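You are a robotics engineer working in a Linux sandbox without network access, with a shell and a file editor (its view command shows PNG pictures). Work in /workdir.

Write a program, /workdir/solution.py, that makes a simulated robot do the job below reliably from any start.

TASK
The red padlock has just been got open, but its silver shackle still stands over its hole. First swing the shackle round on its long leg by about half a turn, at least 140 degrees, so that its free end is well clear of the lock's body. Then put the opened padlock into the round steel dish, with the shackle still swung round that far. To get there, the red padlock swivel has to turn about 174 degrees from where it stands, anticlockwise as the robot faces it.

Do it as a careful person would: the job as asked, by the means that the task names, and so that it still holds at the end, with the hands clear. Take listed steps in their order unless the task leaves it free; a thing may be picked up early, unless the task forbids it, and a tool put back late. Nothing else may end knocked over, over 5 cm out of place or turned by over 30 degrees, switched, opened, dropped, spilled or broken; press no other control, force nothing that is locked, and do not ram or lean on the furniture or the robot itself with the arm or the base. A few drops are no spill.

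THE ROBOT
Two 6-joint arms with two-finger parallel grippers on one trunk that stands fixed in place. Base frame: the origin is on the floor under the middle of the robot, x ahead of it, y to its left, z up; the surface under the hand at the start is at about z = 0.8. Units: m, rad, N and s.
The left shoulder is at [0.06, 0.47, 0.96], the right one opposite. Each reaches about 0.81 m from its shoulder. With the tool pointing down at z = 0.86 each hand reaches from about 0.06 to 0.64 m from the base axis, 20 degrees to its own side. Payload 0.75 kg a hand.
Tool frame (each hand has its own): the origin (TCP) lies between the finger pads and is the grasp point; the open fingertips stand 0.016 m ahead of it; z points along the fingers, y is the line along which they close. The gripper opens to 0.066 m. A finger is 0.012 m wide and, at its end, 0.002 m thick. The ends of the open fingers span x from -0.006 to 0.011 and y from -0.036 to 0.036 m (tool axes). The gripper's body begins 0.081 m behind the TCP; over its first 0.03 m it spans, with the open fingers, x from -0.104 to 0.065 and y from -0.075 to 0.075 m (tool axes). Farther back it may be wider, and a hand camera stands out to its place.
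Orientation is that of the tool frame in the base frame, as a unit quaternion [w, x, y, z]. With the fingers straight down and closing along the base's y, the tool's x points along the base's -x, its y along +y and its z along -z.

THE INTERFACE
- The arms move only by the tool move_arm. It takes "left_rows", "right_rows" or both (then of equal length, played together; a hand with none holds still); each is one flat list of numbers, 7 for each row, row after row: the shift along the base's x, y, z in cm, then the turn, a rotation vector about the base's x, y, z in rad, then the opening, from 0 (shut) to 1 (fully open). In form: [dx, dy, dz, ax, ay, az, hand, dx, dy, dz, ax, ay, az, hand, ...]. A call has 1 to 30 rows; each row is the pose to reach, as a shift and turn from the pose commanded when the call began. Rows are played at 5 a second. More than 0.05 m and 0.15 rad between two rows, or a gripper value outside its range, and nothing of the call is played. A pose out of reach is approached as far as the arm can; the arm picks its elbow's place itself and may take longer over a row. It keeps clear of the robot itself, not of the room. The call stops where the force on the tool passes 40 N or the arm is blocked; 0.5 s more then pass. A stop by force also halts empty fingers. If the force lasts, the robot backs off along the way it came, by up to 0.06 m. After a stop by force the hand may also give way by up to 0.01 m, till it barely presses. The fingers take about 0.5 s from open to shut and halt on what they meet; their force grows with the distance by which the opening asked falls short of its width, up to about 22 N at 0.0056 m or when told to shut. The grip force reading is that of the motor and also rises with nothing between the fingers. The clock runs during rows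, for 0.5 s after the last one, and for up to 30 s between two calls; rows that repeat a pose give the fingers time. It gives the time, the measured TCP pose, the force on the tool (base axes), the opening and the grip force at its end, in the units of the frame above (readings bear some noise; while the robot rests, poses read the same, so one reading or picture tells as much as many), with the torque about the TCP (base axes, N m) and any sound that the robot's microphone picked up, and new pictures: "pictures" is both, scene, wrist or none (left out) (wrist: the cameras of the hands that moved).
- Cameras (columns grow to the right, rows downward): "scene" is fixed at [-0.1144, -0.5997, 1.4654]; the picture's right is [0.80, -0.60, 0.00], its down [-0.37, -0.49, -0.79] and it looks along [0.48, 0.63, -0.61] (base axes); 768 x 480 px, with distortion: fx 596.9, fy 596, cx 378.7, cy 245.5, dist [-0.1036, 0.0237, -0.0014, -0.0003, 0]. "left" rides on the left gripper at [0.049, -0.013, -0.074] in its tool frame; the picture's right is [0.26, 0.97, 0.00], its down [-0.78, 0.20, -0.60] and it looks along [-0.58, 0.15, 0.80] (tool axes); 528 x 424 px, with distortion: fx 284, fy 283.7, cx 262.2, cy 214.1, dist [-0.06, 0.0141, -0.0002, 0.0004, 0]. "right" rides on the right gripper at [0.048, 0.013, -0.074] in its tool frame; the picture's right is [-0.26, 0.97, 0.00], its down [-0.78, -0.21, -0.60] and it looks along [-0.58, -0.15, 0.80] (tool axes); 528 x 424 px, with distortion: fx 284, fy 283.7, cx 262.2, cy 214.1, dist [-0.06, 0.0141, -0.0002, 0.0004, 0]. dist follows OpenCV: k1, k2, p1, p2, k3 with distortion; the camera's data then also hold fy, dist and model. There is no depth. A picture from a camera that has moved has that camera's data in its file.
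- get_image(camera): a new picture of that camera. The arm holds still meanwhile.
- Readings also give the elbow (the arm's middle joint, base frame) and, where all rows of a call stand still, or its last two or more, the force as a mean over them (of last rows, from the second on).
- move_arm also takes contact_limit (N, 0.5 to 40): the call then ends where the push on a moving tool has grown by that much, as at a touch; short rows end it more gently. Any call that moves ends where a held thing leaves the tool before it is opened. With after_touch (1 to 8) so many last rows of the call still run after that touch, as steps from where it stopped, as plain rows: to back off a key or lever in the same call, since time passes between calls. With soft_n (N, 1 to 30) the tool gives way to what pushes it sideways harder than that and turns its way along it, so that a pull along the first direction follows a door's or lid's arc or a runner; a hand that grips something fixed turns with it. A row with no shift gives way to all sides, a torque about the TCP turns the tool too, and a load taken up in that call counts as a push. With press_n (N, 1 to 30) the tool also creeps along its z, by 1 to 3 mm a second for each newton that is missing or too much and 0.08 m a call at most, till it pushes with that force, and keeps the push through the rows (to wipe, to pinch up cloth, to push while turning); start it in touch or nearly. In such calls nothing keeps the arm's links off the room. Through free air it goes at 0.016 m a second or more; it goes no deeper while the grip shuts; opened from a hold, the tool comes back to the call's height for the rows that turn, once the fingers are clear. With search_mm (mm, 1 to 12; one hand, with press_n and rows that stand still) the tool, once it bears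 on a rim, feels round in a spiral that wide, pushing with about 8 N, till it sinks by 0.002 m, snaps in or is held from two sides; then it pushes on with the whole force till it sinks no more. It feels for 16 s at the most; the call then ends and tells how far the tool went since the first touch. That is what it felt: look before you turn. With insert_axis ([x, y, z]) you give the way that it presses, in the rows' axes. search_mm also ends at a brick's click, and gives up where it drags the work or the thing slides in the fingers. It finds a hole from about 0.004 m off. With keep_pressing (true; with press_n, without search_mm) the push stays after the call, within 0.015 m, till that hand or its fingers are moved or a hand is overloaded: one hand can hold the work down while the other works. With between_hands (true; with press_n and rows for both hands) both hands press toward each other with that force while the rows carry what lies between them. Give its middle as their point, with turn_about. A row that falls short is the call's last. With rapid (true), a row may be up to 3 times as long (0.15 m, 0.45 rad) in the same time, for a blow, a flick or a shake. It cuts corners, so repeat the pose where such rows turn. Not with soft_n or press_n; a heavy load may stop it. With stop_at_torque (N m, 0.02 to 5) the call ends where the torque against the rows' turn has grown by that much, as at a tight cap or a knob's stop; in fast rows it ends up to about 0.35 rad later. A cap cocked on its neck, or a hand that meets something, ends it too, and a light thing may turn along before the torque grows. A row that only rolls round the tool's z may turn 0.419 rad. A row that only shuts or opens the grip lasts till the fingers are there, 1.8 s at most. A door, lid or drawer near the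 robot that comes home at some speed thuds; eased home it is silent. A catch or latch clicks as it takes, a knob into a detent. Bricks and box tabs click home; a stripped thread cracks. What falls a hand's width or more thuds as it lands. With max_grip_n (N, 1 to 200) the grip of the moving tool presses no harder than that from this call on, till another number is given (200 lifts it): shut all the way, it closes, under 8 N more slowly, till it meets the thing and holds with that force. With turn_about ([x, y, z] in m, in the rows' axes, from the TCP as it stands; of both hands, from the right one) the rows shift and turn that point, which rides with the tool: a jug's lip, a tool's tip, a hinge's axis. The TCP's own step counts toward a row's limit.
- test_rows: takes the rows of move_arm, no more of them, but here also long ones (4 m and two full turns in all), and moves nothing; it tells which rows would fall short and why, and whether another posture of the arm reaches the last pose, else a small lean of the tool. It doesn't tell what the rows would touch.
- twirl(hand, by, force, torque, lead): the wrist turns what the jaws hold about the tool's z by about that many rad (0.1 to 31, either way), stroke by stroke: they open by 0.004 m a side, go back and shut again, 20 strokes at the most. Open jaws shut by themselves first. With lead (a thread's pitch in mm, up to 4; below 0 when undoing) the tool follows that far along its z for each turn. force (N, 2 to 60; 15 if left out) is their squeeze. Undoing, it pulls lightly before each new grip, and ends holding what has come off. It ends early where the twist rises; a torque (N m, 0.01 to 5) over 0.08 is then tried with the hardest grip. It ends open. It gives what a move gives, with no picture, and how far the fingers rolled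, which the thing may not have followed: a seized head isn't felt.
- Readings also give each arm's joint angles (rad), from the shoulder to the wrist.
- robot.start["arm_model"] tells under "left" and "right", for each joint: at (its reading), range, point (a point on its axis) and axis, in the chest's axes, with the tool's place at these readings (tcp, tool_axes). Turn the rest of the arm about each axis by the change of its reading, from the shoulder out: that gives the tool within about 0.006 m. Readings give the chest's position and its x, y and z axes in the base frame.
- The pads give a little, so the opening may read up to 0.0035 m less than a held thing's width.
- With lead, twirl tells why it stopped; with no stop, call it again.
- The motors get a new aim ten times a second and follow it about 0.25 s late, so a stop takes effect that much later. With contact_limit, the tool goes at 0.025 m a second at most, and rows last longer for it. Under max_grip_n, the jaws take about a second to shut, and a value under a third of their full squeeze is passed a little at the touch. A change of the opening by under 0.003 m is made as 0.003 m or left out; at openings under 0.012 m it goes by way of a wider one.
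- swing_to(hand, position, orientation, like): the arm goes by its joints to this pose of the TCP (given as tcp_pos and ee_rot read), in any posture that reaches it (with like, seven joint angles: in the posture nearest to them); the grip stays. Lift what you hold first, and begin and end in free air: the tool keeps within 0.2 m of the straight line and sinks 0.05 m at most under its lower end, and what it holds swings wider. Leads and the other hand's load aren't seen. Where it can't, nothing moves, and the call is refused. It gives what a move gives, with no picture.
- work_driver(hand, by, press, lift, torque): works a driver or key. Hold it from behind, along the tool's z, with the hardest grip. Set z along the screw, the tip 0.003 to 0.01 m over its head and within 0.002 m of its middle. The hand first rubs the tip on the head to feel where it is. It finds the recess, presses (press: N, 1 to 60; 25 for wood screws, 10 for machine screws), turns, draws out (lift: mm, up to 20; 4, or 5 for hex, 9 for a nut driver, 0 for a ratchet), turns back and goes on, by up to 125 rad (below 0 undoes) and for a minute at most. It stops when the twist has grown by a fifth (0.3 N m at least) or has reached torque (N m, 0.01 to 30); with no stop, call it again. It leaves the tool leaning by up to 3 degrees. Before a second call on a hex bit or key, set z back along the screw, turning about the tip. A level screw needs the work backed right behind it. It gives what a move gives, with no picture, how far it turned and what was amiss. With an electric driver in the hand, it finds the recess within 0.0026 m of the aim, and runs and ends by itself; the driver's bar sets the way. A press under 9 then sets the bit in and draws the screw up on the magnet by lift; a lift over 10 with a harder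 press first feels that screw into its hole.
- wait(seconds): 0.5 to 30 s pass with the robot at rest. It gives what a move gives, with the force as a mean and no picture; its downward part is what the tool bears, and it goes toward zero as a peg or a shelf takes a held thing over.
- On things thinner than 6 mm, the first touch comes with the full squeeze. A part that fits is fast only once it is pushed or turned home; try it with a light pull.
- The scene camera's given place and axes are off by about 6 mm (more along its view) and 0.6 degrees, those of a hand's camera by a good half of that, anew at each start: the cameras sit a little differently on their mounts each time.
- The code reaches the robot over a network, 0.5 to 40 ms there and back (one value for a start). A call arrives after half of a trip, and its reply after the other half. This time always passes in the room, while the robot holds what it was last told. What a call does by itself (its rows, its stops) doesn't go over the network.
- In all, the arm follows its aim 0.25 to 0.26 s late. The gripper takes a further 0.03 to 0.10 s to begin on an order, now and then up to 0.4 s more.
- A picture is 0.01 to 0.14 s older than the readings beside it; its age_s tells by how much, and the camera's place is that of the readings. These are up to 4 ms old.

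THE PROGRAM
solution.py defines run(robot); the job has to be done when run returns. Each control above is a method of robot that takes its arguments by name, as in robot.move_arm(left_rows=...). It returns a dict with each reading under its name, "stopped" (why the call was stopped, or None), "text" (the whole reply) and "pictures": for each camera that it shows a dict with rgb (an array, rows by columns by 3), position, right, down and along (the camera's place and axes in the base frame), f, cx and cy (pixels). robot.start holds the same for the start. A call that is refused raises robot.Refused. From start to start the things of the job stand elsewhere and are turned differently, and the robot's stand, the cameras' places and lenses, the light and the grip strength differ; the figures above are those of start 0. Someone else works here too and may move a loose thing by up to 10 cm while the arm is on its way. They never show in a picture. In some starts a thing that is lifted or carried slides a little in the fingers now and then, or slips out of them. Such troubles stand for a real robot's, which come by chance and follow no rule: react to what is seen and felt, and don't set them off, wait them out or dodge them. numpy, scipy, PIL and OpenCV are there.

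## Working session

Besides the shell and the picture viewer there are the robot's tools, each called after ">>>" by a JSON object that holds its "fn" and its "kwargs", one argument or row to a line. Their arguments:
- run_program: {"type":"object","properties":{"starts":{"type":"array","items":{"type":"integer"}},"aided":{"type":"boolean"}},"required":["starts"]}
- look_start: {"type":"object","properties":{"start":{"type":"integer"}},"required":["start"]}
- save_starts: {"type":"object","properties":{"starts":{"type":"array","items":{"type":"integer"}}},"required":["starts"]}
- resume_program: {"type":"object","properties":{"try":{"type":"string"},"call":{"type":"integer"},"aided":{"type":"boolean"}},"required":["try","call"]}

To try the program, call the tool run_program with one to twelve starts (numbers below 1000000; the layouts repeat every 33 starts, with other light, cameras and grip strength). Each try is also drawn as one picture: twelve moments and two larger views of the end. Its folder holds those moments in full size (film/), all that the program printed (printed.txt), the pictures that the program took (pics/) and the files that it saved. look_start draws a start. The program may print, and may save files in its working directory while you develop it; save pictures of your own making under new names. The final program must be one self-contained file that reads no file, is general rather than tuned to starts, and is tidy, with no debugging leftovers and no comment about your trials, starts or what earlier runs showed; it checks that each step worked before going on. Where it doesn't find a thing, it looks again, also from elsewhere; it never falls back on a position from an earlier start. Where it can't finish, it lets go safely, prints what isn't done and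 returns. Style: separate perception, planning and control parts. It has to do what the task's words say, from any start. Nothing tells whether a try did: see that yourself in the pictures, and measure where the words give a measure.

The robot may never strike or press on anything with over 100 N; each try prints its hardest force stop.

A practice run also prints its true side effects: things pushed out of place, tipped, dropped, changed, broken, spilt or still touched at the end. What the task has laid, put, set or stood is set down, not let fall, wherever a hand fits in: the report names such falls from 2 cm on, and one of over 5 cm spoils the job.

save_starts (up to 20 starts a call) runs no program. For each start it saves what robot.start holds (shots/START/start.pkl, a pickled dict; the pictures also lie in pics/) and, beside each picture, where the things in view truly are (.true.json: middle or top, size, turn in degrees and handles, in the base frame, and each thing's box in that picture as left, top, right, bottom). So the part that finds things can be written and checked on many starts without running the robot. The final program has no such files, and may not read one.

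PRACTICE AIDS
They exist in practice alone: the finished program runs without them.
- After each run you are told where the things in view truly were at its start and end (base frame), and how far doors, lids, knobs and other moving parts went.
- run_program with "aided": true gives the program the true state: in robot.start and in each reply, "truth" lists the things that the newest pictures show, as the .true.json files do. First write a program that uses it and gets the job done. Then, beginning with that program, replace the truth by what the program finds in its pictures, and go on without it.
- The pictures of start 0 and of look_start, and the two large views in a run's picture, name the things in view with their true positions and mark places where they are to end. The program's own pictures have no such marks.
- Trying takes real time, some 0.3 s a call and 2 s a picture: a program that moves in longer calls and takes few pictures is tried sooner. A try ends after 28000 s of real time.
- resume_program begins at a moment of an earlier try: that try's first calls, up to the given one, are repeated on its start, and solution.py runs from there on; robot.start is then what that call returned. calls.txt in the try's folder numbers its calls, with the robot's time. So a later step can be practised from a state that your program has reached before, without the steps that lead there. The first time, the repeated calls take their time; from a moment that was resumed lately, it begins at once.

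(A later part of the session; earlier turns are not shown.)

```bash
cd /workdir && md5sum solution.py good_036.py && python -c "import ast;ast.parse(open('solution.py').read());print('ok')" && wc -l solution.py && grep -nE "open\(|truth|imwrite|pickle|\.save" solution.py; ls -d */ | tail -20
```

```text
0e7ed8f73a3c3654f6fe1e229894d135  solution.py
0e7ed8f73a3c3654f6fe1e229894d135  good_036.py
ok
1630 solution.py
__pycache__/
pics/
runs/
shots/
src/
start0/
v/
```

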